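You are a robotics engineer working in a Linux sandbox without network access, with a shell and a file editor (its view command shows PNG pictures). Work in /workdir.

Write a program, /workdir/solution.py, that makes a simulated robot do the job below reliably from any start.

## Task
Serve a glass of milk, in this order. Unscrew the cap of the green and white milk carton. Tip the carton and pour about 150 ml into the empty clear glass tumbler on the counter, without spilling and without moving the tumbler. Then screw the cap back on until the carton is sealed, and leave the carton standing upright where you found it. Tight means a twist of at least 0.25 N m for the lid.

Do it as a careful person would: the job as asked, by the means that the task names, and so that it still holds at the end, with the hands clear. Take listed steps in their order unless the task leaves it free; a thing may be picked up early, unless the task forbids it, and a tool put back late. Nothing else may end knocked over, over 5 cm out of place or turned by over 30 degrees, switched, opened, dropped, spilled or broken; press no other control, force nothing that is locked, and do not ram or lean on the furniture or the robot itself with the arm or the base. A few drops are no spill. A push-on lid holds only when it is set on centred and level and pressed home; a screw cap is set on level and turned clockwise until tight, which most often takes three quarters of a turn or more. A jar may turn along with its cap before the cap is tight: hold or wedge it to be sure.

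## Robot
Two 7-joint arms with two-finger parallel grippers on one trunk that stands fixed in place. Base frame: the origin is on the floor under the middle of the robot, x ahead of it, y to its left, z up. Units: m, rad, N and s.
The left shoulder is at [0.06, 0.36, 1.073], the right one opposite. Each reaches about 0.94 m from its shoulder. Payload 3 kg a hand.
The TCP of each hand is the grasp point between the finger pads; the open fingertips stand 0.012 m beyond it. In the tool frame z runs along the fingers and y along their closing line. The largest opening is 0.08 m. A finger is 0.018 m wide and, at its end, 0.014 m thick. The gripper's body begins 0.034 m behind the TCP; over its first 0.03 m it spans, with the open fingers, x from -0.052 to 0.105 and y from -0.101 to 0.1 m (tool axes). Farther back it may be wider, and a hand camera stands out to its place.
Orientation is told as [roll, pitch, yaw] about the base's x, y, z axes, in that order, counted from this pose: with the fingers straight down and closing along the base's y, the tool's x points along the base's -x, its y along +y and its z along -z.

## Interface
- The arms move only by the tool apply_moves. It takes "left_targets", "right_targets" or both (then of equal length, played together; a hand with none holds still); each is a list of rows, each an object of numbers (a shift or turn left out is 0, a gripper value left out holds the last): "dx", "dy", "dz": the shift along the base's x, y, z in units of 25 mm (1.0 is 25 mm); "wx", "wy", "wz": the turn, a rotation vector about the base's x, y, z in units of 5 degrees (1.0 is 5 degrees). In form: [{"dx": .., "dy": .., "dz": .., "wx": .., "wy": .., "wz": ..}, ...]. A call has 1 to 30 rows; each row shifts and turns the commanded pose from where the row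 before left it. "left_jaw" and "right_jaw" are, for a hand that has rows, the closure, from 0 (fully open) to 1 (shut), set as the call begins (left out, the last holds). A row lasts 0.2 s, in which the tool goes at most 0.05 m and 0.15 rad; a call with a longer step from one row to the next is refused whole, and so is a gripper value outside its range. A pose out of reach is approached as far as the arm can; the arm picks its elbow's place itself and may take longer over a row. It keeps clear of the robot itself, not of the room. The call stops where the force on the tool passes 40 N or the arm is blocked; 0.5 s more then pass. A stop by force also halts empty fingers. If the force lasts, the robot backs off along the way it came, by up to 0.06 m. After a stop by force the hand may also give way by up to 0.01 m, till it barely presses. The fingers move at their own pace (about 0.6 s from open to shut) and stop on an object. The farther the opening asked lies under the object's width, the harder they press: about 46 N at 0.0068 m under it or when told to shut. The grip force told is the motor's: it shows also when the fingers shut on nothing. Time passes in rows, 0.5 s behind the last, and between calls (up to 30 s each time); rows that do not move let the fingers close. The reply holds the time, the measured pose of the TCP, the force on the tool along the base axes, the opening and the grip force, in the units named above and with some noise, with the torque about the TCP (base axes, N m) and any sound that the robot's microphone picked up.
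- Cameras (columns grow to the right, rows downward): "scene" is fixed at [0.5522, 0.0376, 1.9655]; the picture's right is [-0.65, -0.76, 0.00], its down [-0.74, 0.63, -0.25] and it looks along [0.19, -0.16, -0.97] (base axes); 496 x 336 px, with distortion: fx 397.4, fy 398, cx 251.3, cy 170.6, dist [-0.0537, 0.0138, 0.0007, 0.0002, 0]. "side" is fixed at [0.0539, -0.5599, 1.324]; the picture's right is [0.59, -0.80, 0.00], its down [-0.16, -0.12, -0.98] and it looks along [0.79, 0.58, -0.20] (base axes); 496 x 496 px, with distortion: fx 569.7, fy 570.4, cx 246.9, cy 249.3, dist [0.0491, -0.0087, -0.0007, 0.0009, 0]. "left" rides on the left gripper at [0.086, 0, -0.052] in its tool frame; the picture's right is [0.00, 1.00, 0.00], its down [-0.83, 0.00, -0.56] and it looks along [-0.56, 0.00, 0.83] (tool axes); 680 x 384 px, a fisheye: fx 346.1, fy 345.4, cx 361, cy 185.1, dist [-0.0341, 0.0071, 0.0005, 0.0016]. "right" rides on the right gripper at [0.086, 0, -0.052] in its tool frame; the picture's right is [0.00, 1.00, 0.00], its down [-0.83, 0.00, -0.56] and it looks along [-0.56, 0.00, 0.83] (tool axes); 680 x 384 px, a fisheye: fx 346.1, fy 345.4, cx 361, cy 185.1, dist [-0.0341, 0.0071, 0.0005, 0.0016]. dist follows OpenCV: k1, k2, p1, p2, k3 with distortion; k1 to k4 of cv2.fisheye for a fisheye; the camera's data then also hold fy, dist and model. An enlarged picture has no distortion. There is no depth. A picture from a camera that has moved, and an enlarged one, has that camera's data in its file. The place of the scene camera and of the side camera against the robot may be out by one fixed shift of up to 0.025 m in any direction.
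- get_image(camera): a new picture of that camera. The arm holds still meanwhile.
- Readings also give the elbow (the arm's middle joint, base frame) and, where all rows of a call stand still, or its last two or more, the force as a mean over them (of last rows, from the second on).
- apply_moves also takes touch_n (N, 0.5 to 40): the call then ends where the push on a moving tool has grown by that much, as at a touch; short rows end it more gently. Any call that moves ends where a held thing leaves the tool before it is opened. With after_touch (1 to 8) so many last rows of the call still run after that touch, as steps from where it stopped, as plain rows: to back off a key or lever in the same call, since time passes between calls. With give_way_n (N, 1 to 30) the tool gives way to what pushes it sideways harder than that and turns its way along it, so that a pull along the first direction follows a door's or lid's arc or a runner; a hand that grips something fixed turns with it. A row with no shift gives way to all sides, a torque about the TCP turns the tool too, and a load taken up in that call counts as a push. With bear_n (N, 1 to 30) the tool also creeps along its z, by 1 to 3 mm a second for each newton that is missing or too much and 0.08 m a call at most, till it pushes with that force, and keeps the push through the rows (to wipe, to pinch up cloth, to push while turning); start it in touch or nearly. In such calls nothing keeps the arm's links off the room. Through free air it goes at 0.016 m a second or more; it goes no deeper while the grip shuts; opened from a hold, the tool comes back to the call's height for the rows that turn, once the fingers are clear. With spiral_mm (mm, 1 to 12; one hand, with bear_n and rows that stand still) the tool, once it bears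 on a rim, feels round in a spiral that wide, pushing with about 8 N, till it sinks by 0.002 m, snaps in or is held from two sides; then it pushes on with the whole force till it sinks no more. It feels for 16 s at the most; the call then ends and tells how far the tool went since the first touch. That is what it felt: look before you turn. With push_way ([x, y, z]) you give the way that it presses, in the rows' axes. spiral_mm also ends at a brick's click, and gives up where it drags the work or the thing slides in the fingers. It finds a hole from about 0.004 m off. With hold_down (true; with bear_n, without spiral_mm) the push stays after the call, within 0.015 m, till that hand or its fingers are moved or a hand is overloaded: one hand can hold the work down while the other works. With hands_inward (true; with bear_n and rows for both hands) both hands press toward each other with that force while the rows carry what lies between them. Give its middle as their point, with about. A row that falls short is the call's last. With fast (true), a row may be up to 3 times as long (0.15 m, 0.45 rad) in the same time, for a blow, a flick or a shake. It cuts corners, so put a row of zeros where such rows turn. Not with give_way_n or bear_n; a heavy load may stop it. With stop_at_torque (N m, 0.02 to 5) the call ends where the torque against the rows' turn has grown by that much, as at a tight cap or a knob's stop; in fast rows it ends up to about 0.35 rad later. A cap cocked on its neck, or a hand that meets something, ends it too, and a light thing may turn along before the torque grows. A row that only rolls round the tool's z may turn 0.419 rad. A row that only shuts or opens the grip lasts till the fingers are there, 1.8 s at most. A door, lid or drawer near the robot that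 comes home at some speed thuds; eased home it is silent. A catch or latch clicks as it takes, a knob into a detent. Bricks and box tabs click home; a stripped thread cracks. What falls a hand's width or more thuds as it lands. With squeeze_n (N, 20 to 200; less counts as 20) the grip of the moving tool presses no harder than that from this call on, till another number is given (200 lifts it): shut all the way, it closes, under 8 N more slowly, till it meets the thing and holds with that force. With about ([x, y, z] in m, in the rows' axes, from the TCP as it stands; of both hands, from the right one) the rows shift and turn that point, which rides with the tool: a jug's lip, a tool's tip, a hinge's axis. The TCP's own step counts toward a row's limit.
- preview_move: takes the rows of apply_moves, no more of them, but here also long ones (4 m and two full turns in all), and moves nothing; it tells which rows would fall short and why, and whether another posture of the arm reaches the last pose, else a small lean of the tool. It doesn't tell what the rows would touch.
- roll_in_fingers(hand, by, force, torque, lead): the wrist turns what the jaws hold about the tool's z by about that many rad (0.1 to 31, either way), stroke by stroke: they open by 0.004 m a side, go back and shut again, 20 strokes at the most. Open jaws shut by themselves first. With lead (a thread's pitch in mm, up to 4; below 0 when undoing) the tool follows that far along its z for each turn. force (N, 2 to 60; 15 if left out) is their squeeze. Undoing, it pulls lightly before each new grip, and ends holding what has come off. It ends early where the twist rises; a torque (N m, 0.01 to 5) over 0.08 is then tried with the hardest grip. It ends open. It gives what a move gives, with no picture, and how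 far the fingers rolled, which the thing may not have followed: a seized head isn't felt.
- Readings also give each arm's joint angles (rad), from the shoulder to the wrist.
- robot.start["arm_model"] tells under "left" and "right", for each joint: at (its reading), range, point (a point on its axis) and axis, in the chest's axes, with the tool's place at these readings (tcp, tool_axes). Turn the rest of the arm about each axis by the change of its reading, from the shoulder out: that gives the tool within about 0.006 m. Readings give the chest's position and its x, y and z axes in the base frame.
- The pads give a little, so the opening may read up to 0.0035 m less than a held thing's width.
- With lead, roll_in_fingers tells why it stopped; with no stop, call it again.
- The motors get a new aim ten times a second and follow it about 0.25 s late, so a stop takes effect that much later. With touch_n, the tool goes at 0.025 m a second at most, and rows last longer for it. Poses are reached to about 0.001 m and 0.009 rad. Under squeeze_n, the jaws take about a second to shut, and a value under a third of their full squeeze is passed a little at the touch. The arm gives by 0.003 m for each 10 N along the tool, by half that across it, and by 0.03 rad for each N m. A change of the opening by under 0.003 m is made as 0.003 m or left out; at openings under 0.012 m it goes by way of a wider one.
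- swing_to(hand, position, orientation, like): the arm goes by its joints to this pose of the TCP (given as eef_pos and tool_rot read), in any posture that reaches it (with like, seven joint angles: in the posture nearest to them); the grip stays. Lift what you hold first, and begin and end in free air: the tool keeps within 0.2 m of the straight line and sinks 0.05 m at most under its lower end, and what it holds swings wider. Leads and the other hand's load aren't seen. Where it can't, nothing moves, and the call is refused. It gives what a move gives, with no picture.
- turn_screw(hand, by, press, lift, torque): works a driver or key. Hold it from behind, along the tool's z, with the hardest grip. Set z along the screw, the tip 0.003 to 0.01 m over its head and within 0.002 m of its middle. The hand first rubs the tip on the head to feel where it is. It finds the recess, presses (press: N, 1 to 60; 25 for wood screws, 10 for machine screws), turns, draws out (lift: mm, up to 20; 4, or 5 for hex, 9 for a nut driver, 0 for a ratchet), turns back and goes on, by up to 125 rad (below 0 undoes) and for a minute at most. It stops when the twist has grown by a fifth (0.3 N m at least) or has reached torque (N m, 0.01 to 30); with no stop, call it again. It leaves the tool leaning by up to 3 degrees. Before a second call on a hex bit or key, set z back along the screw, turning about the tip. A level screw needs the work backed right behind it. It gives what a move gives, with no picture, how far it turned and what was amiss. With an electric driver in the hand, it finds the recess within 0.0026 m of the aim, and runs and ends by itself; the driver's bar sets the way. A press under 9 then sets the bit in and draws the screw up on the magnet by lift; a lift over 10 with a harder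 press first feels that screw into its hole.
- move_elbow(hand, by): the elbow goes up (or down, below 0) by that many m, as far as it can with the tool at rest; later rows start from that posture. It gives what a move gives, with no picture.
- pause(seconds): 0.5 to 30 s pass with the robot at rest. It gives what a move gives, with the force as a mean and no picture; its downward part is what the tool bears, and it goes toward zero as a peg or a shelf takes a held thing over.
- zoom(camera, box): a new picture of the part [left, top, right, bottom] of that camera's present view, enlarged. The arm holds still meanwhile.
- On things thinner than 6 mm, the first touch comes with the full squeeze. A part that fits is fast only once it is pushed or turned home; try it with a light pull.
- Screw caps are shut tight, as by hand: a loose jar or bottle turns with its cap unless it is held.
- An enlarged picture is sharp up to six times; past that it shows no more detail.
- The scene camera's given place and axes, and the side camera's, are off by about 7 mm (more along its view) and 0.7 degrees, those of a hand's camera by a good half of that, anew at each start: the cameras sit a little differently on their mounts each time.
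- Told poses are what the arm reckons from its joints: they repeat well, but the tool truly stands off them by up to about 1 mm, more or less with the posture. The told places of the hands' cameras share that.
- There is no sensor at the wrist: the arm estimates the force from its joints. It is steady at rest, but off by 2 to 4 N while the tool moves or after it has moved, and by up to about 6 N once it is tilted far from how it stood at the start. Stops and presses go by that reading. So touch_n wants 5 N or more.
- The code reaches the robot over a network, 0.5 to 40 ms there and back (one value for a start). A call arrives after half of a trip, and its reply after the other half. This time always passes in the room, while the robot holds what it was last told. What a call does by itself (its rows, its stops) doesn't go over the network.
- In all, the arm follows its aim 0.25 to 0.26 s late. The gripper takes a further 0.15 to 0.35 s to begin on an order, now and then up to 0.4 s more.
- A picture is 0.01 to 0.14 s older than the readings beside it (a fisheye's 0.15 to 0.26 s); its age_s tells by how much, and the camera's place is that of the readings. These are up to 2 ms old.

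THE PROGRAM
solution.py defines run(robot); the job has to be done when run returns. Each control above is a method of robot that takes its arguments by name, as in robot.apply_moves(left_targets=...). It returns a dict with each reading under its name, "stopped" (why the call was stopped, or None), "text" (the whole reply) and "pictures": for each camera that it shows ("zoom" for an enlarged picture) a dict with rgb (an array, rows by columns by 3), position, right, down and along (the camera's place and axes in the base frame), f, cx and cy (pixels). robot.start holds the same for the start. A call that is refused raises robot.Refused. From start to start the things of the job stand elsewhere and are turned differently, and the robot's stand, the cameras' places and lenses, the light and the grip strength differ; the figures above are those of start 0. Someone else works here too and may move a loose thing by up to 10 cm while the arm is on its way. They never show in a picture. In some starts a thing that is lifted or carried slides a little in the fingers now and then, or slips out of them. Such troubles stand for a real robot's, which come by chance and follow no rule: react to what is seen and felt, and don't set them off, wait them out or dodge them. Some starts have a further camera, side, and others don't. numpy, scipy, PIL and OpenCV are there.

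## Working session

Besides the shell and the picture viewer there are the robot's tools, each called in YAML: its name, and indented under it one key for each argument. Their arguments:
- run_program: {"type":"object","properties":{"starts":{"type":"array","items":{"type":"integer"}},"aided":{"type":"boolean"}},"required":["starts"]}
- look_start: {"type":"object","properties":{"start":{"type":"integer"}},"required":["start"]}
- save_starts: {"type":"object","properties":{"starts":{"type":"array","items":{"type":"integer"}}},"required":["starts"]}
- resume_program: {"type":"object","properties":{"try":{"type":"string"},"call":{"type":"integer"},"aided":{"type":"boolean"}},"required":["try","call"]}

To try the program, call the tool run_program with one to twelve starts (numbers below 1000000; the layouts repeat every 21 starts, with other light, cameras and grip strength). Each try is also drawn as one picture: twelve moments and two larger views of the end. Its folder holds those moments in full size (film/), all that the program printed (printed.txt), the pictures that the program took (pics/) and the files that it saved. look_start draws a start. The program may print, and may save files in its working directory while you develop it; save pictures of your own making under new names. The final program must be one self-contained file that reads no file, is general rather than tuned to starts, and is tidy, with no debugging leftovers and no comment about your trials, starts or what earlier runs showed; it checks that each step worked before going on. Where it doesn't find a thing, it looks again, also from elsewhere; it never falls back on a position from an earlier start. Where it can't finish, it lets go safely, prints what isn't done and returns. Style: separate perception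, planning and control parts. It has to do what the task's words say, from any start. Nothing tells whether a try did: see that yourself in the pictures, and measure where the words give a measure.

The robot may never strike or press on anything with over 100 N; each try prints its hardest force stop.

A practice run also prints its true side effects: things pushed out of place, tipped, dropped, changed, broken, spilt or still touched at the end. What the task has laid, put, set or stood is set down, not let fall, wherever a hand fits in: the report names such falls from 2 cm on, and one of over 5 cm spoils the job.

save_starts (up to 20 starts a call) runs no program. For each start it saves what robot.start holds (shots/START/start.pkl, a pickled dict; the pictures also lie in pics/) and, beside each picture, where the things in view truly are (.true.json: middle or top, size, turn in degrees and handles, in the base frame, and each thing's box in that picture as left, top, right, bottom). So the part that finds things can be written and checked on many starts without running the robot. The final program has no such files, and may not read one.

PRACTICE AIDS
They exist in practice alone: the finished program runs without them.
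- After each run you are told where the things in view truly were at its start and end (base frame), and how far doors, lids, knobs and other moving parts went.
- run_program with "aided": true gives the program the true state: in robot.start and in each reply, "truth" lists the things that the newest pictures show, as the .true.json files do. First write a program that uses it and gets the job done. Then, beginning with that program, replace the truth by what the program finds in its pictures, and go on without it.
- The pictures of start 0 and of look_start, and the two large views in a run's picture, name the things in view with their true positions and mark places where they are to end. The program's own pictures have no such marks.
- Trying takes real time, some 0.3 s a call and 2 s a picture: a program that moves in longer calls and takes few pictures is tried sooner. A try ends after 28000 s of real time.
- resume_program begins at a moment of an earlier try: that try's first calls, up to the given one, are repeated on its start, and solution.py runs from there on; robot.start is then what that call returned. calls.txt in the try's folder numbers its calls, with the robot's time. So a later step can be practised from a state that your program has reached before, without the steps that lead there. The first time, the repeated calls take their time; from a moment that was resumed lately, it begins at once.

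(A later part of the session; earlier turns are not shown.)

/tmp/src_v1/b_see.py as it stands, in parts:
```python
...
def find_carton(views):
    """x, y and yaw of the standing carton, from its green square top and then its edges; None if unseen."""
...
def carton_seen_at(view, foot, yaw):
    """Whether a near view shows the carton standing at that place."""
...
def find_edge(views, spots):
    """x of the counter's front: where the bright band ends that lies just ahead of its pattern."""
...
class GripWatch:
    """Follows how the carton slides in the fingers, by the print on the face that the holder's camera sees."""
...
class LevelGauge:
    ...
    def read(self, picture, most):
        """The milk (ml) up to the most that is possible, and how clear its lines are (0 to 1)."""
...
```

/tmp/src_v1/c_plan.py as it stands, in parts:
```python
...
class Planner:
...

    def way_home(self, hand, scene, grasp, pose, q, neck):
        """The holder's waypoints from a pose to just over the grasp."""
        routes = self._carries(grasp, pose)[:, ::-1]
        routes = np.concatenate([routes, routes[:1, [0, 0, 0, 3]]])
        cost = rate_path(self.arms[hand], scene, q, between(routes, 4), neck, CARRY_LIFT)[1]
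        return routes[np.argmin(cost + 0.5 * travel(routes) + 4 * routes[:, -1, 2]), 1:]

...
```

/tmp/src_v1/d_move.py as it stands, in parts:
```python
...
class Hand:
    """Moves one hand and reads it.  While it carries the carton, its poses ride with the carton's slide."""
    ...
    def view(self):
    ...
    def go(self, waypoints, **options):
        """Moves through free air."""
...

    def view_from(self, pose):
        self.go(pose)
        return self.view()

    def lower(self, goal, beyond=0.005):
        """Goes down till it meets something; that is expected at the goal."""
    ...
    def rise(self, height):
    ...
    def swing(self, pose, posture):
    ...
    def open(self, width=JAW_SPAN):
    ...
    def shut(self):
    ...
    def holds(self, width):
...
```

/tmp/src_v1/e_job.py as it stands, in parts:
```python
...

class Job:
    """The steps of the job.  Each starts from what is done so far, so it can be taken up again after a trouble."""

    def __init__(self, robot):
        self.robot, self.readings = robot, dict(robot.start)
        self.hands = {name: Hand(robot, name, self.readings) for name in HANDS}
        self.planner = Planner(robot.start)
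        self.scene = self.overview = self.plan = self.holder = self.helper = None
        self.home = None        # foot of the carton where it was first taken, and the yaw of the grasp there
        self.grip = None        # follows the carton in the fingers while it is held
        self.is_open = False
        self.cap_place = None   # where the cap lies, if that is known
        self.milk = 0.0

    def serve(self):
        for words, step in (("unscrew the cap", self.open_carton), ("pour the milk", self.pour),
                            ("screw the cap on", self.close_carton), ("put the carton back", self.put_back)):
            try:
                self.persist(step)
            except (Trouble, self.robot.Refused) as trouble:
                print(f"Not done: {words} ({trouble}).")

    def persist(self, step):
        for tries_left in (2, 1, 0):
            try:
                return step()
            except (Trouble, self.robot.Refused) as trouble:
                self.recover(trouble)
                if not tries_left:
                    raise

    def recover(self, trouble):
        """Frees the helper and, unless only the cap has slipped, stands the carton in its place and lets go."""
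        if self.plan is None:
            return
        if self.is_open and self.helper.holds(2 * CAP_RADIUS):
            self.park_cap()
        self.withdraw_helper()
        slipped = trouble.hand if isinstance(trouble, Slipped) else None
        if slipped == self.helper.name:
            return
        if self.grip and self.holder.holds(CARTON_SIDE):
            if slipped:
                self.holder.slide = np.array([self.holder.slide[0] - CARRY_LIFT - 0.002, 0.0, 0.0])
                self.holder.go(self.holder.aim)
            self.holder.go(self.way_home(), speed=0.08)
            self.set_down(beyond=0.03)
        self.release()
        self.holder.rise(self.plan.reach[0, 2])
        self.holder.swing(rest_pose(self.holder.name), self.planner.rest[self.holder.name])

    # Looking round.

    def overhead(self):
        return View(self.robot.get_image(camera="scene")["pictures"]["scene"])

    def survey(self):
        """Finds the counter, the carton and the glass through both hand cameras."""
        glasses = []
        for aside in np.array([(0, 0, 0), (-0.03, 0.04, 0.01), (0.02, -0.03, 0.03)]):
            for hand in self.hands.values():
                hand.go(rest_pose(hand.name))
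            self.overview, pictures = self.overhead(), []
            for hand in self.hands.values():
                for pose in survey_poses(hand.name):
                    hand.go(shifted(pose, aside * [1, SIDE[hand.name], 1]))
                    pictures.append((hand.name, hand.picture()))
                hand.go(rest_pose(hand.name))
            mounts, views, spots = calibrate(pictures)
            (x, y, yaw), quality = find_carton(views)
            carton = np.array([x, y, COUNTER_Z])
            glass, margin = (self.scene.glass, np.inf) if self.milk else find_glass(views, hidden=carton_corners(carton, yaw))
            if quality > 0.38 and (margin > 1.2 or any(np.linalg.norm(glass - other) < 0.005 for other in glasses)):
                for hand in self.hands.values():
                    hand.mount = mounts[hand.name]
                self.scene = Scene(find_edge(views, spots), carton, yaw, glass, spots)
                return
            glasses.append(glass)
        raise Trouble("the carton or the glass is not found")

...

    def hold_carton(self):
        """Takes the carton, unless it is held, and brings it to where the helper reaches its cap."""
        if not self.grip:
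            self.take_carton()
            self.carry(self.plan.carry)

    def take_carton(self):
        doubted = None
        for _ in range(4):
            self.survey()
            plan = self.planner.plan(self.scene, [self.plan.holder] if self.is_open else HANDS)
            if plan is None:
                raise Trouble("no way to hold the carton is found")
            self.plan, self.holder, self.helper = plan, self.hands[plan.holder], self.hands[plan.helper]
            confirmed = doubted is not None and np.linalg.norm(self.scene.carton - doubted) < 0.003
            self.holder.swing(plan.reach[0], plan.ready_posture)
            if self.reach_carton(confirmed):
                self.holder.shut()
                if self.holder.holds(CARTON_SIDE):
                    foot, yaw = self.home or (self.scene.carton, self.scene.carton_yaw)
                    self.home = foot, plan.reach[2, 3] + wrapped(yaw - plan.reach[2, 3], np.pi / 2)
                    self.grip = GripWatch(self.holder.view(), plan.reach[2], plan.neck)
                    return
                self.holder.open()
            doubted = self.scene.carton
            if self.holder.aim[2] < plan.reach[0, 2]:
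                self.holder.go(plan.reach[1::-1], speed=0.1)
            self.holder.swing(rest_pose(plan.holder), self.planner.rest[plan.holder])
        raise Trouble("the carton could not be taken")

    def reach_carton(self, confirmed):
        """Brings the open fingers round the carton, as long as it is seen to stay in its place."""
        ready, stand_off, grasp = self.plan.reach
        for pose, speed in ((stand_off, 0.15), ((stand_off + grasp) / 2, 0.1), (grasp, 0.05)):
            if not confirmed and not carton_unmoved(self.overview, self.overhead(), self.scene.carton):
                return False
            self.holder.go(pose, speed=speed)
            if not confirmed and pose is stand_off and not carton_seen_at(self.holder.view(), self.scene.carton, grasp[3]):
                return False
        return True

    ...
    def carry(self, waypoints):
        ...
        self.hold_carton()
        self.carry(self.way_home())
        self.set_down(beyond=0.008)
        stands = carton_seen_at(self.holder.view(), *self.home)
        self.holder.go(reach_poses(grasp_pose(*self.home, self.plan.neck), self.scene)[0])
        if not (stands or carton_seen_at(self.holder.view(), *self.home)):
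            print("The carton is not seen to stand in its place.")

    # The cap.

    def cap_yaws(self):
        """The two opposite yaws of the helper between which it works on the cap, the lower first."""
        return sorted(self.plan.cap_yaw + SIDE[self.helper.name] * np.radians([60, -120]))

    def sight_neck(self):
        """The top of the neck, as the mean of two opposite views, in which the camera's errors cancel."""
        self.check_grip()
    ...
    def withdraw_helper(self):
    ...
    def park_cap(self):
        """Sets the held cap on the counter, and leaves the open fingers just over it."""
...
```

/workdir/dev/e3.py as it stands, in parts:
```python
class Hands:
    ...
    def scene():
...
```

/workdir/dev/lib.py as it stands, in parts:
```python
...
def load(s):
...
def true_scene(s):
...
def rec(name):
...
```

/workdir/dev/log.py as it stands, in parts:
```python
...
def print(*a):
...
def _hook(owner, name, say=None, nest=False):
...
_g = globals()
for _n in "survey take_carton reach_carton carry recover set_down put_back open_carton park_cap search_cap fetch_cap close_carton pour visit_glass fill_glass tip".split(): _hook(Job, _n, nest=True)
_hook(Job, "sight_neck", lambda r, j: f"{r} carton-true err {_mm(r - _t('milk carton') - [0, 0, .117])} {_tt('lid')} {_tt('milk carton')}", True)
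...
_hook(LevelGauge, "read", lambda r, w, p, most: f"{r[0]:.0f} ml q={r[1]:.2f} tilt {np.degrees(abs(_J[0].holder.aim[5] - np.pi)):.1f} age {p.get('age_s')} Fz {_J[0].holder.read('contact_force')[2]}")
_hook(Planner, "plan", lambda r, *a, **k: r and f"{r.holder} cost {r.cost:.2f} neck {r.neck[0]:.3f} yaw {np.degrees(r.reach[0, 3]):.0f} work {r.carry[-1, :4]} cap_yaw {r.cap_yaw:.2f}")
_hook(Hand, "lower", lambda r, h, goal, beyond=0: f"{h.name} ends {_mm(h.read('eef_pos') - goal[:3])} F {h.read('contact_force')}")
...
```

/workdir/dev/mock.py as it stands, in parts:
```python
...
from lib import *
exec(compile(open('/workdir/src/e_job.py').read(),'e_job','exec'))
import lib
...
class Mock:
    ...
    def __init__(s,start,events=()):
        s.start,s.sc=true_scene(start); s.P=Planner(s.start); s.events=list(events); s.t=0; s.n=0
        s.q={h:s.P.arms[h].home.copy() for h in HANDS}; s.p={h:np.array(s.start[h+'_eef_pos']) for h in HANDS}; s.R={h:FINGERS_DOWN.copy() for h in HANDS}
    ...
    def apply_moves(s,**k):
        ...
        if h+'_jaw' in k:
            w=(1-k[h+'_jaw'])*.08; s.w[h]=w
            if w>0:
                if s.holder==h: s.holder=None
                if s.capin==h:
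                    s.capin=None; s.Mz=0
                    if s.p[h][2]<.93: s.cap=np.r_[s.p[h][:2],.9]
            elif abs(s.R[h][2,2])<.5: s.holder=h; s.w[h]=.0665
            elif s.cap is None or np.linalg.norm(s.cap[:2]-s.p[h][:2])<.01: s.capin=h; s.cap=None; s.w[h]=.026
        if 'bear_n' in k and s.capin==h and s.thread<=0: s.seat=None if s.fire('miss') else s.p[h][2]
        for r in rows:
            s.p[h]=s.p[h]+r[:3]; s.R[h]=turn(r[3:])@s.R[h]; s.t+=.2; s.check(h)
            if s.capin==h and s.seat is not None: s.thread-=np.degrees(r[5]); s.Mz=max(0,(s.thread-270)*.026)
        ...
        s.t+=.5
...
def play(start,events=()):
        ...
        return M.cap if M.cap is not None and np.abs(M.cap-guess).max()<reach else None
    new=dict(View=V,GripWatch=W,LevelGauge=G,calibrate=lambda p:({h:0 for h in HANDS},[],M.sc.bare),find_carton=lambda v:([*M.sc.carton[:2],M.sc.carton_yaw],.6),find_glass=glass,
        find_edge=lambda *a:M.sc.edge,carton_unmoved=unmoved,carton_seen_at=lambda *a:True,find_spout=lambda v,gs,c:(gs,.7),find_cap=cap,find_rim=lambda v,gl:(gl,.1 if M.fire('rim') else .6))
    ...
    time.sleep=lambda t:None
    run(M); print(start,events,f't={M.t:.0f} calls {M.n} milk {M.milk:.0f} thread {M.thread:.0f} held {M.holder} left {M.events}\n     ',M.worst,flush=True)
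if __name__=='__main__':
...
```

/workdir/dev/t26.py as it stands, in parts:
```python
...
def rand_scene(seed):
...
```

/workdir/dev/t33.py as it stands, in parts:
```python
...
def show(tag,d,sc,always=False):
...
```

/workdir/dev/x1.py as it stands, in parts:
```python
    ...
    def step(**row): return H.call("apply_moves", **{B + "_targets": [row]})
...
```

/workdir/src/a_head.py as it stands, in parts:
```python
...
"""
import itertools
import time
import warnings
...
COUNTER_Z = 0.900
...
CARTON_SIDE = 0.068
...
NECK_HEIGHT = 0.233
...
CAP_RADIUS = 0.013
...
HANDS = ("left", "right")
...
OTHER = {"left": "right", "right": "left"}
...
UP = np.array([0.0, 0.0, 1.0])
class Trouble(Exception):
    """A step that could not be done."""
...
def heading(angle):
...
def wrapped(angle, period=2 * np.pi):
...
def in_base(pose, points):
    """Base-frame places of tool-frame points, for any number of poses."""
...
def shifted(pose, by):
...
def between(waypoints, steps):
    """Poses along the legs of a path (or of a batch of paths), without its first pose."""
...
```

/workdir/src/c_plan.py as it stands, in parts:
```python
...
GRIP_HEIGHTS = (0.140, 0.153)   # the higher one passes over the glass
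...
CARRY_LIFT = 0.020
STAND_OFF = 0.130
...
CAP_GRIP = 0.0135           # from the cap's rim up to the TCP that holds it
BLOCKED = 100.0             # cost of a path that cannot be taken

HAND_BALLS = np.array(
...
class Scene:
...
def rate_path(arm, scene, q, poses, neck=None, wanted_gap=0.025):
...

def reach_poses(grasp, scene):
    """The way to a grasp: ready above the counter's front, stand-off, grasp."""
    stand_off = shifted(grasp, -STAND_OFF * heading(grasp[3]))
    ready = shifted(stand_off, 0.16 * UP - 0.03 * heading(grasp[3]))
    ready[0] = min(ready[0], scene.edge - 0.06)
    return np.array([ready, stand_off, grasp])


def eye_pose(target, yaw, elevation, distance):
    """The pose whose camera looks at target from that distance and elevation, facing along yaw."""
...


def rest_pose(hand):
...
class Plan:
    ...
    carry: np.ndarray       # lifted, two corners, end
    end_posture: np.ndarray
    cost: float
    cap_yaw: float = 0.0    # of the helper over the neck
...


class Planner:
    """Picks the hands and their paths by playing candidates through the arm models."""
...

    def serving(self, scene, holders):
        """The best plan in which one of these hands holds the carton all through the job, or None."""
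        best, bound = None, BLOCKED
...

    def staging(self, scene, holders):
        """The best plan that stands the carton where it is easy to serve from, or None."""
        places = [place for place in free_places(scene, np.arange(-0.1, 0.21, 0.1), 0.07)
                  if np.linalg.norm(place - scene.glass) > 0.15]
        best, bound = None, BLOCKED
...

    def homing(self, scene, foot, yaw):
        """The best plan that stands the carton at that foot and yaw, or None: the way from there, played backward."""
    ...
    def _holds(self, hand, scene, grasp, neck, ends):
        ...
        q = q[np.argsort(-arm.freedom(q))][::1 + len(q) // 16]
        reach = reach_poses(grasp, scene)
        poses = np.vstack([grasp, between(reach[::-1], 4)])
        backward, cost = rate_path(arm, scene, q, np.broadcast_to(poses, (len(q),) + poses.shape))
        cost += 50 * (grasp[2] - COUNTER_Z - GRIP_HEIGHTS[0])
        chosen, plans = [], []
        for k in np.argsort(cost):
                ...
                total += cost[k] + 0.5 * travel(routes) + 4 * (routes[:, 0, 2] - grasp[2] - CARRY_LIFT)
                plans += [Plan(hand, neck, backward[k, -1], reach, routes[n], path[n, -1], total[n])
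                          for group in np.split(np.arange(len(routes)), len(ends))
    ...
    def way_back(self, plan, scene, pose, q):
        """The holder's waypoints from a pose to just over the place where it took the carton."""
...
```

```bash
cd /workdir && python - <<'E'
p='src/c_plan.py'; s=open(p).read()
old=s[s.index('def reach_poses'):s.index('def eye_pose')]
new='''def reach_poses(grasp, scene, droop=0.0):
    """The way to a grasp: ready above the counter's front, stand-off, grasp.  A droop of the fingers spares the wrist."""
    stand_off = shifted(grasp, -STAND_OFF * heading(grasp[3]))
    ready = shifted(stand_off, 0.16 * UP - 0.03 * heading(grasp[3]))
    ready[0] = min(ready[0], scene.edge - 0.06)
    return np.array([ready, stand_off, grasp]) - np.outer([1.5 * droop, droop, 0], np.eye(6)[4])


'''
s=s.replace(old,new)
old=s[s.index('        reach = reach_poses(grasp, scene)\n        poses'):s.index('        chosen, plans = [], []')]
new='''        reaches = np.array([reach_poses(grasp, scene, droop) for droop in (0.0, 0.4)]).repeat(len(q), 0)
        q = np.tile(q, (2, 1))
        backward, cost = rate_path(arm, scene, q, between(reaches[:, ::-1], 4, whole=True))
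        cost += 50 * (grasp[2] - COUNTER_Z - GRIP_HEIGHTS[0]) + 0.5 * (grasp[4] - reaches[:, 1, 4])
'''
s=s.replace(old,new).replace("backward[k, -1], reach, routes","backward[k, -1], reaches[k], routes")
s=s.replace("between(reaches[:, ::-1], 4, whole=True)","np.hstack([reaches[:, 2:], between(reaches[:, ::-1], 4)])")
open(p,'w').write(s)
E
cd dev; export OMP_NUM_THREADS=1; python - <<'E'
from t33 import *
for s in (0,13,32,78,26,62): show(s,*rand_scene(s),True)
E
python t33.py true 0 11 > /tmp/a & python t33.py true 11 21 > /tmp/b; wait; cat /tmp/a /tmp/b | cut -c1-60
```

```text
0 0.75 None 0.1s c [0.918 0.048] -23 g [ 0.887 -0.138] -> NO STAGING
13 0.75 None 0.0s c [0.91  0.101] -19 g [ 0.822 -0.268] -> NO STAGING
32 0.75 None 0.0s c [0.926 0.141] -15 g [ 0.879 -0.058] -> NO STAGING
78 0.75 None 3.7s c [0.918 0.025] 25 g [ 0.902 -0.186] -> NO STAGING
26 0.75 None 1.7s c [0.867 0.055] -27 g [ 0.809 -0.135] -> right 3.8 to [0.82 0.1 ] yaw 1.10>1.27; then right 0.9; back 3.8 4s
62 0.7 None 1.2s c [0.845 0.093] -27 g [ 0.775 -0.096] -> right 4.9 to [0.77 0.1 ] yaw 1.11>1.27; then right 1.0; back 4.9 4s
0 0.75 right 1.37 h0.140 w[-0.06  -0.175] 6.8s c [0.795 0.08
1 0.7 right 1.18 h0.140 w[ 0.02  -0.262] 4.3s c [0.739 0.147
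2 0.7 left 0.68 h0.140 w[-0.02   0.262] 4.0s c [ 0.743 -0.01
3 0.75 left 0.89 h0.140 w[0.06 0.39] 4.2s c [0.843 0.102] -3
4 0.65 left 4.53 h0.153 w[-0.02  -0.157] 3.3s c [ 0.823 -0.0
5 0.7 right 1.15 h0.140 w[ 0.02  -0.297] 3.4s c [0.809 0.068
6 0.75 left 5.24 h0.140 w[-0.02   0.157] 3.8s c [0.928 0.106
7 0.7 right 1.49 h0.140 w[-0.06  -0.367] 2.9s c [0.819 0.094
8 0.65 left 0.87 h0.140 w[-0.1    0.698] 3.7s c [ 0.748 -0.0
9 0.7 right 2.26 h0.140 w[-0.06  -0.628] 6.0s c [ 0.743 -0.1
10 0.7 right 2.28 h0.140 w[-0.06  -0.175] 3.3s c [0.846 0.06
11 0.7 left 0.75 h0.140 w[-0.02   0.593] 3.1s c [0.778 0.069
12 0.7 left 6.54 h0.140 w[0.06  0.268] 9.9s c [0.855 0.026] 
13 0.65 left 0.88 h0.140 w[-0.02   0.716] 2.1s c [0.76  0.07
14 0.75 left 3.77 h0.140 w[0.06  0.541] 2.0s c [0.91  0.067]
15 0.65 left 2.71 h0.140 w[-0.02   0.181] 2.4s c [0.8   0.10
16 0.65 left 0.77 h0.140 w[0.06  0.378] 3.2s c [0.705 0.04 ]
17 0.65 left 2.75 h0.140 w[-0.1  -0.14] 6.4s c [ 0.779 -0.01
18 0.7 left 0.93 h0.140 w[0.06  0.524] 2.8s c [0.784 0.005] 
19 0.7 right 0.92 h0.140 w[ 0.02  -0.076] 2.5s c [0.796 0.08
20 0.7 right 1.68 h0.140 w[ 0.02  -0.605] 3.8s c [0.781 0.10
```

```bash
cd /workdir && python - <<'E'
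p='src/c_plan.py'; s=open(p).read()
old=s[s.index('def reach_poses'):s.index('def eye_pose')]
new='''def reach_poses(grasp, scene):
    """The way to a grasp: ready above the counter's front, stand-off, grasp."""
    stand_off = shifted(grasp, -STAND_OFF * heading(grasp[3]))
    ready = shifted(stand_off, 0.16 * UP - 0.03 * heading(grasp[3]))
    ready[0] = min(ready[0], scene.edge - 0.06)
    return np.array([ready, stand_off, grasp])


'''
s=s.replace(old,new)
old=s[s.index('        reaches = np.array([reach_poses'):s.index('        chosen, plans = [], []')]
new='''        reach = reach_poses(grasp, scene)
        poses = np.vstack([grasp, between(reach[::-1], 4)])
        backward, cost = rate_path(arm, scene, q, np.broadcast_to(poses, (len(q),) + poses.shape))
        cost += 50 * (grasp[2] - COUNTER_Z - GRIP_HEIGHTS[0])
'''
s=s.replace(old,new).replace("backward[k, -1], reaches[k], routes","backward[k, -1], reach, routes")
s=s.replace("    end_posture: np.ndarray\n","    end_posture: np.ndarray     # at the work pose, or at the ready pose of the other place\n")
s=s.replace('''BLOCKED = 100.0             # cost of a path that cannot be taken
''','''CRAMPED = 6.0               # cost from which on the carton is first moved to a better place
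BLOCKED = 100.0             # cost of a path that cannot be taken
''')
s=s.replace('''    def serving(self, scene, holders):
''','''    def plan(self, scene, holders):
        """How to serve with the carton where it stands or, if that is cramped, how to move it first; None if neither."""
        direct = self.serving(scene, holders)
        return direct if direct and direct.cost < CRAMPED else self.staging(scene, holders) or direct

    def serving(self, scene, holders):
''')
s=s.replace("if np.linalg.norm(place - scene.glass) > 0.15]","if np.linalg.norm(place - scene.glass) > 0.15 and np.linalg.norm(place - scene.carton) > 0.005]")
open(p,'w').write(s)

p='src/e_job.py'; s=open(p).read()
a=s.index('class Job'); b=s.index('    # Looking round.')
s=s[:a]+'''class Job:
    """The steps of the job.  Each starts from what is done so far, so it can be taken up again after a trouble."""

    def __init__(self, robot):
        self.robot, self.readings = robot, dict(robot.start)
        self.hands = {name: Hand(robot, name, self.readings) for name in HANDS}
        self.planner = Planner(robot.start)
        self.scene = self.overview = self.plan = self.holder = self.helper = None
        self.home = None        # foot and yaw of the carton where it was first taken
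        self.stands = False     # whether the carton was last seen to stand where the scene has it
        self.grip = None        # follows the carton in the fingers while it is held
        self.is_open = False
        self.cap_place = None   # where the cap lies, if that is known
        self.milk = 0.0

    def serve(self):
        if self.persist(self.open_carton, "unscrew the cap"):
            self.persist(self.pour, "pour the milk")
        else:
            print("Not done: pour the milk.")
        self.persist(self.close_carton, "screw the cap on")
        self.persist(self.put_back, "put the carton back")

    def persist(self, step, words):
        """Tries a step a few times, and tells whether it was done."""
        for _ in range(4):
            try:
                step()
                return True
            except (Trouble, self.robot.Refused) as trouble:
                reason = trouble
            with contextlib.suppress(Trouble, self.robot.Refused):
                self.recover(reason)
        print(f"Not done: {words} ({reason}).")
        return False

    def recover(self, trouble):
        """Frees the helper and, unless only the cap has slipped, stands the carton back where it was taken."""
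        if self.plan is None:
            return
        if self.is_open and self.helper.holds(2 * CAP_RADIUS):
            self.park_cap()
        self.withdraw_helper()
        slipped = trouble.hand if isinstance(trouble, Slipped) else None
        if slipped == self.helper.name:
            return
        if self.grip and self.holder.holds(CARTON_SIDE):
            if slipped:
                self.holder.slide = np.array([self.holder.slide[0] - CARRY_LIFT - 0.002, 0.0, 0.0])
                self.holder.go(self.holder.aim)
            self.holder.go(self.way_back(), speed=0.08)
            self.set_down(self.plan.reach, askew=True)
        else:
            self.release()
            self.holder.rise(self.plan.reach[0, 2])
            self.withdraw_holder()

'''+s[b:]
s=s.replace('''            (x, y, yaw), quality = find_carton(views)
            carton = np.array([x, y, COUNTER_Z])
''','''            (x, y, yaw), quality = find_carton(views)
            carton, earlier = np.array([x, y, COUNTER_Z]), self.scene.carton_yaw if self.scene else 0.0
            yaw = earlier + wrapped(yaw - earlier, np.pi / 2)
''')
s=s.replace("                self.scene = Scene(find_edge(views, spots), carton, yaw, glass, spots)\n","                self.scene, self.stands = Scene(find_edge(views, spots), carton, yaw, glass, spots), True\n")
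a=s.index('    def hold_carton'); b=s.index('    def reach_carton')
s=s[:a]+'''    def hold_carton(self):
        """Takes the carton, unless it is held, and brings it to where the helper reaches its cap."""
        holders = [self.holder_when_opened] if self.is_open else HANDS
        for _ in range(3):
            if self.grip:
                return
            self.move_carton(lambda: self.planner.plan(self.scene, holders))
        raise Trouble("no good place for the carton is found")

    def move_carton(self, planned):
        """Looks, takes the carton as then planned and carries it; stands it down again if the plan says so."""
        doubted = None
        for _ in range(4):
            self.survey()
            plan = planned()
            if plan is None:
                raise Trouble("no way to hold the carton is found")
            self.plan, self.holder, self.helper = plan, self.hands[plan.holder], self.hands[OTHER[plan.holder]]
            if self.take_carton(confirmed=doubted is not None and np.linalg.norm(self.scene.carton - doubted) < 0.003):
                self.carry(plan.carry)
                if plan.leave is not None:
                    self.set_down(plan.leave)
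                return
            doubted = self.scene.carton
            if self.holder.aim[2] < plan.reach[0, 2]:
                self.holder.go(plan.reach[1::-1], speed=0.1)
            self.withdraw_holder()
        raise Trouble("the carton could not be taken")

    def take_carton(self, confirmed):
        self.holder.open()
        self.holder.swing(self.plan.reach[0], self.plan.ready_posture)
        if self.reach_carton(confirmed):
            self.holder.shut()
            if self.holder.holds(CARTON_SIDE):
                self.home, self.stands = self.home or (self.scene.carton, self.scene.carton_yaw), False
                self.grip = GripWatch(self.holder.view(), self.plan.reach[2], self.plan.neck)
                return True
            self.holder.open()
        return False

'''+s[b:]
a=s.index('    def way_home'); b=s.index('    # The cap.')
s=s[:a]+'''    def way_back(self):
        return self.planner.way_back(self.plan, self.scene, self.holder.aim, self.holder.read("joint angles"))

    def release(self):
        self.holder.open()
        self.grip, self.holder.slide = None, np.zeros(3)

    def withdraw_holder(self):
        self.holder.swing(rest_pose(self.holder.name), self.planner.rest[self.holder.name])

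    def set_down(self, poses, askew=False):
        """Lowers the carton from just over the last of the reach poses, lets go and backs away along them.

        A carton that sat askew is squeezed once more, so that it leans on no finger as they leave.
        """
        ready, stand_off, grasp = poses
        self.holder.lower(grasp, 0.03 if askew else 0.008)
        self.release()
        if askew:
            self.holder.shut()
            self.holder.open()
        self.scene.carton = in_base(grasp, self.plan.neck)[0] - NECK_HEIGHT * UP
        self.scene.carton_yaw += grasp[3] - self.plan.reach[2, 3]
        self.stands = carton_seen_at(self.holder.view_from(stand_off, speed=0.08), self.scene.carton, grasp[3])
        self.holder.go(ready)
        self.withdraw_holder()

    def put_back(self):
        if self.grip:
            self.carry(self.way_back())
            self.set_down(self.plan.reach)
        for _ in range(3):
            if self.home and not self.stands:
                self.survey()
            if not self.home or (np.linalg.norm(self.scene.carton - self.home[0]) < 0.015
                                 and abs(self.scene.carton_yaw - self.home[1]) < np.radians(12)):
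                return
            self.move_carton(lambda: self.planner.homing(self.scene, *self.home))
        raise Trouble("the carton is not seen in its place")

'''+s[b:]
s=s.replace("        holders = [self.holder_when_opened] if self.is_open else HANDS\n","        holders = [self.opened_by] if self.opened_by else HANDS\n")
open(p,'w').write(s)
E
grep -n "is_open" src/e_job.py
```

```text
21:        self.is_open = False
50:        if self.is_open and self.helper.holds(2 * CAP_RADIUS):
220:            sights = [find_spout([self.helper.view_from(down_pose(guess + height * UP, yaw))], guess, not self.is_open)
233:        if self.is_open:
250:        self.is_open = True
348:            if not self.is_open:
354:                self.is_open = False
362:        if self.is_open:
372:            if not self.is_open:
```

```bash
cd /workdir && python - <<'E'
p='src/e_job.py'; s=open(p).read()
s=s.replace('''        holders = [self.opened_by] if self.opened_by else HANDS
        for _ in range(3):
            if self.grip:
                return
            self.move_carton(lambda: self.planner.plan(self.scene, holders))
        raise Trouble("no good place for the carton is found")
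''','''        for _ in range(3):
            if not self.grip:
                self.move_carton(lambda: self.planner.plan(self.scene, self.holders))
        if not self.grip:
            raise Trouble("no good place for the carton is found")
''')
s=s.replace('''        self.home = None ''','''        self.holders = HANDS    # the hands that may hold the carton; the cap is left on the other one's side
        self.home = None ''')
s=s.replace('''        self.is_open = True
''','''        self.is_open, self.holders = True, [self.holder.name]
''')
s=s.replace('''            if not self.is_open:
                raise Trouble("the carton is shut")
''','')
open(p,'w').write(s)
p='src/d_move.py'; s=open(p).read()
s=s.replace('''    def view_from(self, pose):
        self.go(pose)
''','''    def view_from(self, pose, **options):
        self.go(pose, **options)
''')
open(p,'w').write(s)
p='src/a_head.py'; s=open(p).read()
s=s.replace("import itertools\n","import contextlib\nimport itertools\n")
open(p,'w').write(s)

p='dev/mock.py'; s=open(p).read()
s=s.replace("s.start,s.sc=true_scene(start);","s.start,s.sc=true_scene(start) if start<21 else __import__('t26').rand_scene(start-1000); s.home=(s.sc.carton.copy(),s.sc.carton_yaw);")
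s=s.replace('''                if s.holder==h: s.holder=None
''','''                if s.holder==h:
                    s.holder=None; c=s.p[h]+s.R[h]@s.rel; s.sc.carton=np.r_[c[:2],.9]; s.sc.carton_yaw=s.yaw0+np.arctan2(s.R[h][1,2],s.R[h][0,2])
''')
s=s.replace("elif abs(s.R[h][2,2])<.5: s.holder=h; s.w[h]=.0665","elif abs(s.R[h][2,2])<.5:\n                assert was>.075; s.holder=h; s.w[h]=.0665; s.rel=(s.sc.carton-s.p[h])@s.R[h]; s.yaw0=s.sc.carton_yaw-np.arctan2(s.R[h][1,2],s.R[h][0,2])")
s=s.replace("w=(1-k[h+'_jaw'])*.08; s.w[h]=w","was=s.w[h]; w=(1-k[h+'_jaw'])*.08; s.w[h]=w")
s=s.replace("s.p[h]=s.p[h]+r[:3];","s.p[h]=s.p[h]+r[:3]*(.35 if s.capin==h and s.seat is not None and s.thread>30 else 1);")
s=s.replace("held {M.holder}","held {M.holder} off {np.round(M.sc.carton-M.home[0],3)[:2]} {M.sc.carton_yaw-M.home[1]:.2f}")
s=s.replace("[*M.sc.carton[:2],M.sc.carton_yaw]","[*M.sc.carton[:2],wrapped(M.sc.carton_yaw,np.pi/2)]")
open(p,'w').write(s)

p='dev/log.py'; s=open(p).read()
s=s.replace('"survey take_carton reach_carton','"survey move_carton take_carton reach_carton')
s=s.replace('_hook(Planner, "plan", lambda r, *a, **k: r and f"{r.holder} cost {r.cost:.2f} neck {r.neck[0]:.3f} yaw {np.degrees(r.reach[0, 3]):.0f} work {r.carry[-1, :4]} cap_yaw {r.cap_yaw:.2f}")',
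 'for _n in ("plan", "homing"): _hook(Planner, _n, lambda r, *a, **k: r and f"{r.holder} cost {r.cost:.2f} neck {r.neck[0]:.3f} yaw {np.degrees(r.reach[0, 3]):.0f} end {r.carry[-1, :4]} cap_yaw {r.cap_yaw:.2f} move {r.leave is not None}")')
open(p,'w').write(s)
E
cd dev; export OMP_NUM_THREADS=1; (python mock.py 12 4 0 1015 1023 1066 1026 > /tmp/a 2>&1 &  python mock.py ev 10 > /tmp/b 2>&1; wait); cut -c1-260 /tmp/a /tmp/b
```

```text
12 () t=415 calls 195 milk 143 thread 288 held None off [-0. -0.] -0.00 left []
      {'free': (0.097, 'right', 'put_back/move_carton/survey'), 'gap': (0.008, 'left', 'pour/visit_glass/fill_glass/tip'), 'apart': (0.028, 'right', 'open_carton')}
4 () t=275 calls 141 milk 143 thread 288 held None off [-0.  0.] 0.00 left []
      {'free': (0.516, 'left', 'open_carton/hold_carton/move_carton/carry'), 'gap': (0.003, 'left', 'put_back/set_down'), 'apart': (0.015, 'right', 'open_carton')}
0 () t=284 calls 141 milk 143 thread 288 held None off [-0. -0.] -0.00 left []
      {'free': (0.404, 'left', 'open_carton'), 'gap': (0.008, 'right', 'pour/visit_glass/fill_glass/tip'), 'apart': (0.028, 'left', 'open_carton')}
1015 () t=421 calls 195 milk 143 thread 288 held None off [-0. -0.] 0.00 left []
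      {'free': (0.197, 'left', 'put_back/move_carton/set_down'), 'gap': (0.008, 'left', 'pour/visit_glass/fill_glass/tip'), 'apart': (0.028, 'right', 'open_carton')}
1023 () t=277 calls 141 milk 143 thread 288 held None off [-0. -0.] -0.00 left []
      {'free': (0.401, 'left', 'open_carton'), 'gap': (0.008, 'right', 'pour/visit_glass/fill_glass/tip'), 'apart': (0.028, 'left', 'open_carton')}
1066 () t=433 calls 195 milk 143 thread 288 held None off [-0. -0.] 0.00 left []
      {'free': (0.134, 'left', 'open_carton/hold_carton/move_carton/take_carton/reach_carton'), 'gap': (0.008, 'right', 'pour/visit_glass/fill_glass/tip'), 'apart': (0.028, 'left', 'close_carton/start_thread')}
1026 () t=426 calls 195 milk 143 thread 288 held None off [-0. -0.] -0.00 left []
      {'free': (0.182, 'left', 'put_back/move_carton/survey'), 'gap': (0.001, 'right', 'put_back/move_carton/set_down/release'), 'apart': (0.028, 'left', 'open_carton')}
   event move in open_carton/hold_carton/move_carton/take_carton/reach_carton
10 [('move', 'reach', 1)] t=340 calls 159 milk 143 thread 288 held None off [-0.    0.05] -0.00 left []
      {'free': (0.297, 'right', 'put_back/set_down/release'), 'gap': (0.008, 'right', 'pour/visit_glass/fill_glass/tip'), 'apart': (0.028, 'left', 'open_carton')}
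   event slip in open_carton/hold_carton/move_carton/carry/check_grip
10 [('slip', 'hold_carton', 0)] t=358 calls 174 milk 143 thread 288 held None off [-0. -0.] -0.00 left []
      {'free': (0.386, 'left', 'open_carton'), 'gap': (0.008, 'right', 'pour/visit_glass/fill_glass/tip'), 'apart': (0.028, 'left', 'open_carton')}
   event slip in open_carton/sight_neck/check_grip
10 [('slip', 'sight', 1)] t=386 calls 181 milk 143 thread 288 held None off [-0. -0.] -0.00 left []
      {'free': (0.391, 'left', 'open_carton'), 'gap': (0.008, 'right', 'pour/visit_glass/fill_glass/tip'), 'apart': (0.028, 'left', 'open_carton')}
   event slip in pour/visit_glass/carry/check_grip
10 [('slip', 'visit', 1)] t=390 calls 181 milk 143 thread 288 held None off [-0. -0.] -0.00 left []
      {'free': (0.404, 'left', 'open_carton'), 'gap': (0.008, 'right', 'pour/visit_glass/fill_glass/tip'), 'apart': (0.028, 'left', 'open_carton')}
   event slip in pour/visit_glass/fill_glass/tip/check_grip
10 [('slip', 'tip', 0)] t=402 calls 189 milk 143 thread 288 held None off [-0. -0.] -0.00 left []
      {'free': (0.404, 'left', 'open_carton'), 'gap': (0.008, 'right', 'pour/visit_glass/fill_glass/tip'), 'apart': (0.028, 'left', 'open_carton')}
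   event slip in close_carton/sight_neck/check_grip
10 [('slip', 'close_carton/sight', 0)] t=405 calls 197 milk 143 thread 288 held None off [-0. -0.] -0.00 left []
      {'free': (0.404, 'left', 'open_carton'), 'gap': (0.008, 'right', 'pour/visit_glass/fill_glass/tip'), 'apart': (0.028, 'left', 'open_carton')}
   event slip in put_back/carry/check_grip
10 [('slip', 'put_back', 1)] t=289 calls 149 milk 143 thread 288 held None off [-0. -0.] -0.00 left []
      {'free': (0.404, 'left', 'open_carton'), 'gap': (0.008, 'right', 'pour/visit_glass/fill_glass/tip'), 'apart': (0.028, 'left', 'open_carton')}
   event slide in open_carton/sight_neck/check_grip
   event slide in pour/visit_glass/carry/check_grip
10 [('slide', 'sight', 1), ('slide', 'visit', 1)] t=294 calls 144 milk 144 thread 288 held None off [-0.014  0.003] -0.00 left []
      {'free': (0.404, 'left', 'open_carton'), 'gap': (0.005, 'right', 'pour/visit_glass/fill_glass/tip'), 'apart': (0.018, 'left', 'close_carton/tighten')}
   event drop in open_carton/park_cap
10 [('drop', 'park', 2)] t=281 calls 141 milk 143 thread 288 held None off [-0. -0.] -0.00 left []
      {'free': (0.404, 'left', 'open_carton'), 'gap': (0.008, 'right', 'pour/visit_glass/fill_glass/tip'), 'apart': (0.028, 'left', 'open_carton')}
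   event drop in close_carton/fetch_cap
10 [('drop', 'fetch', 4)] t=314 calls 160 milk 143 thread 288 held None off [-0. -0.] -0.00 left []
      {'free': (0.404, 'left', 'open_carton'), 'gap': (0.008, 'right', 'pour/visit_glass/fill_glass/tip'), 'apart': (0.028, 'left', 'open_carton')}
   event capmove in close_carton/fetch_cap
10 [('capmove', 'fetch', 0)] t=294 calls 147 milk 143 thread 288 held None off [-0. -0.] -0.00 left []
      {'free': (0.404, 'left', 'open_carton'), 'gap': (0.008, 'right', 'pour/visit_glass/fill_glass/tip'), 'apart': (0.028, 'left', 'open_carton')}
   event miss in close_carton/start_thread
   event miss in close_carton/start_thread
10 [('miss', 'start', 0), ('miss', 'start', 0)] t=341 calls 171 milk 143 thread 288 held None off [-0. -0.] -0.00 left []
      {'free': (0.404, 'left', 'open_carton'), 'gap': (0.008, 'right', 'pour/visit_glass/fill_glass/tip'), 'apart': (0.028, 'left', 'open_carton')}
   event glass in pour
10 [('glass', 'pour', 0)] t=294 calls 145 milk 143 thread 288 held None off [-0. -0.] 0.00 left []
      {'free': (0.404, 'left', 'open_carton'), 'gap': (0.008, 'right', 'pour/visit_glass/fill_glass/tip'), 'apart': (0.028, 'left', 'open_carton')}
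   event rim in pour/visit_glass
10 [('rim', 'visit', 1)] t=306 calls 149 milk 143 thread 288 held None off [-0. -0.] -0.00 left []
      {'free': (0.404, 'left', 'open_carton'), 'gap': (0.008, 'right', 'pour/visit_glass/fill_glass/tip'), 'apart': (0.028, 'left', 'open_carton')}
```

```bash
cd /workdir/dev; cat > t34.py <<'E'
from lib import *
for n in sys.argv[1:]:
    R=pickle.load(open(f'/workdir/runs/{n}/rec.pkl','rb')); P=Planner(R[0]['rep']); print(n)
    for h in HANDS:
        last=None
        for r in R:
            p=r['rep']
            if h+'_eef_pos' in p and np.linalg.norm(np.array(p[h+'_eef_pos'])-rest_pose(h)[:3])<.005:
                q=np.array(p[h+'_joint angles'])
                if last is None or np.abs(q-last).max()>.03: print('  ',h,r['n'],r['tag'][-25:],(q-P.rest[h]).round(2))
                last=q
E
python t34.py 013_start22 013_start23 013_start27
```

```text
013_start22
   left 1 carton/take_carton/survey [-0.    0.    0.    0.   -0.    0.   -0.01]
   left 14 carton/take_carton/survey [-0.38  0.01  0.25  0.    0.13 -0.01 -0.15]
   left 73 open_carton [-0.21  0.01  0.14  0.    0.07 -0.01 -0.09]
   left 209 close_carton [-0.03  0.    0.01  0.    0.02 -0.   -0.01]
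   right 2 carton/take_carton/survey [-0.    0.    0.   -0.    0.    0.   -0.01]
   right 25 carton/take_carton/survey [-0.37  0.01  0.25  0.    0.13 -0.   -0.14]
013_start23
   left 1 carton/take_carton/survey [-0.02  0.    0.01  0.    0.01 -0.   -0.  ]
   left 14 carton/take_carton/survey [-0.41  0.03  0.26  0.01  0.14 -0.02 -0.16]
   right 2 carton/take_carton/survey [ 0. -0. -0.  0. -0. -0.  0.]
   right 25 carton/take_carton/survey [-0.39 -0.01  0.25 -0.    0.13  0.   -0.15]
   right 66 open_carton [-0.87 -0.09  0.55 -0.01  0.31  0.04 -0.35]
   right 185 close_carton [-2.17  1.32  2.62 -0.03 -0.4   0.14  0.45]
   right 246 close_carton [-2.04  1.39  2.58 -0.04 -0.47  0.19  0.53]
013_start27
   left 1 carton/take_carton/survey [-0.  0.  0.  0.  0. -0. -0.]
   left 14 carton/take_carton/survey [-0.41  0.    0.27  0.01  0.15 -0.01 -0.16]
   right 2 carton/take_carton/survey [-0.01 -0.    0.    0.    0.   -0.   -0.01]
   right 25 carton/take_carton/survey [-0.39  0.02  0.25  0.01  0.13 -0.01 -0.15]
   right 66 open_carton [-0.85 -0.03  0.55  0.    0.3   0.01 -0.33]
   right 230 close_carton [-2.37  1.34  2.74 -0.03 -0.33  0.14  0.38]
```

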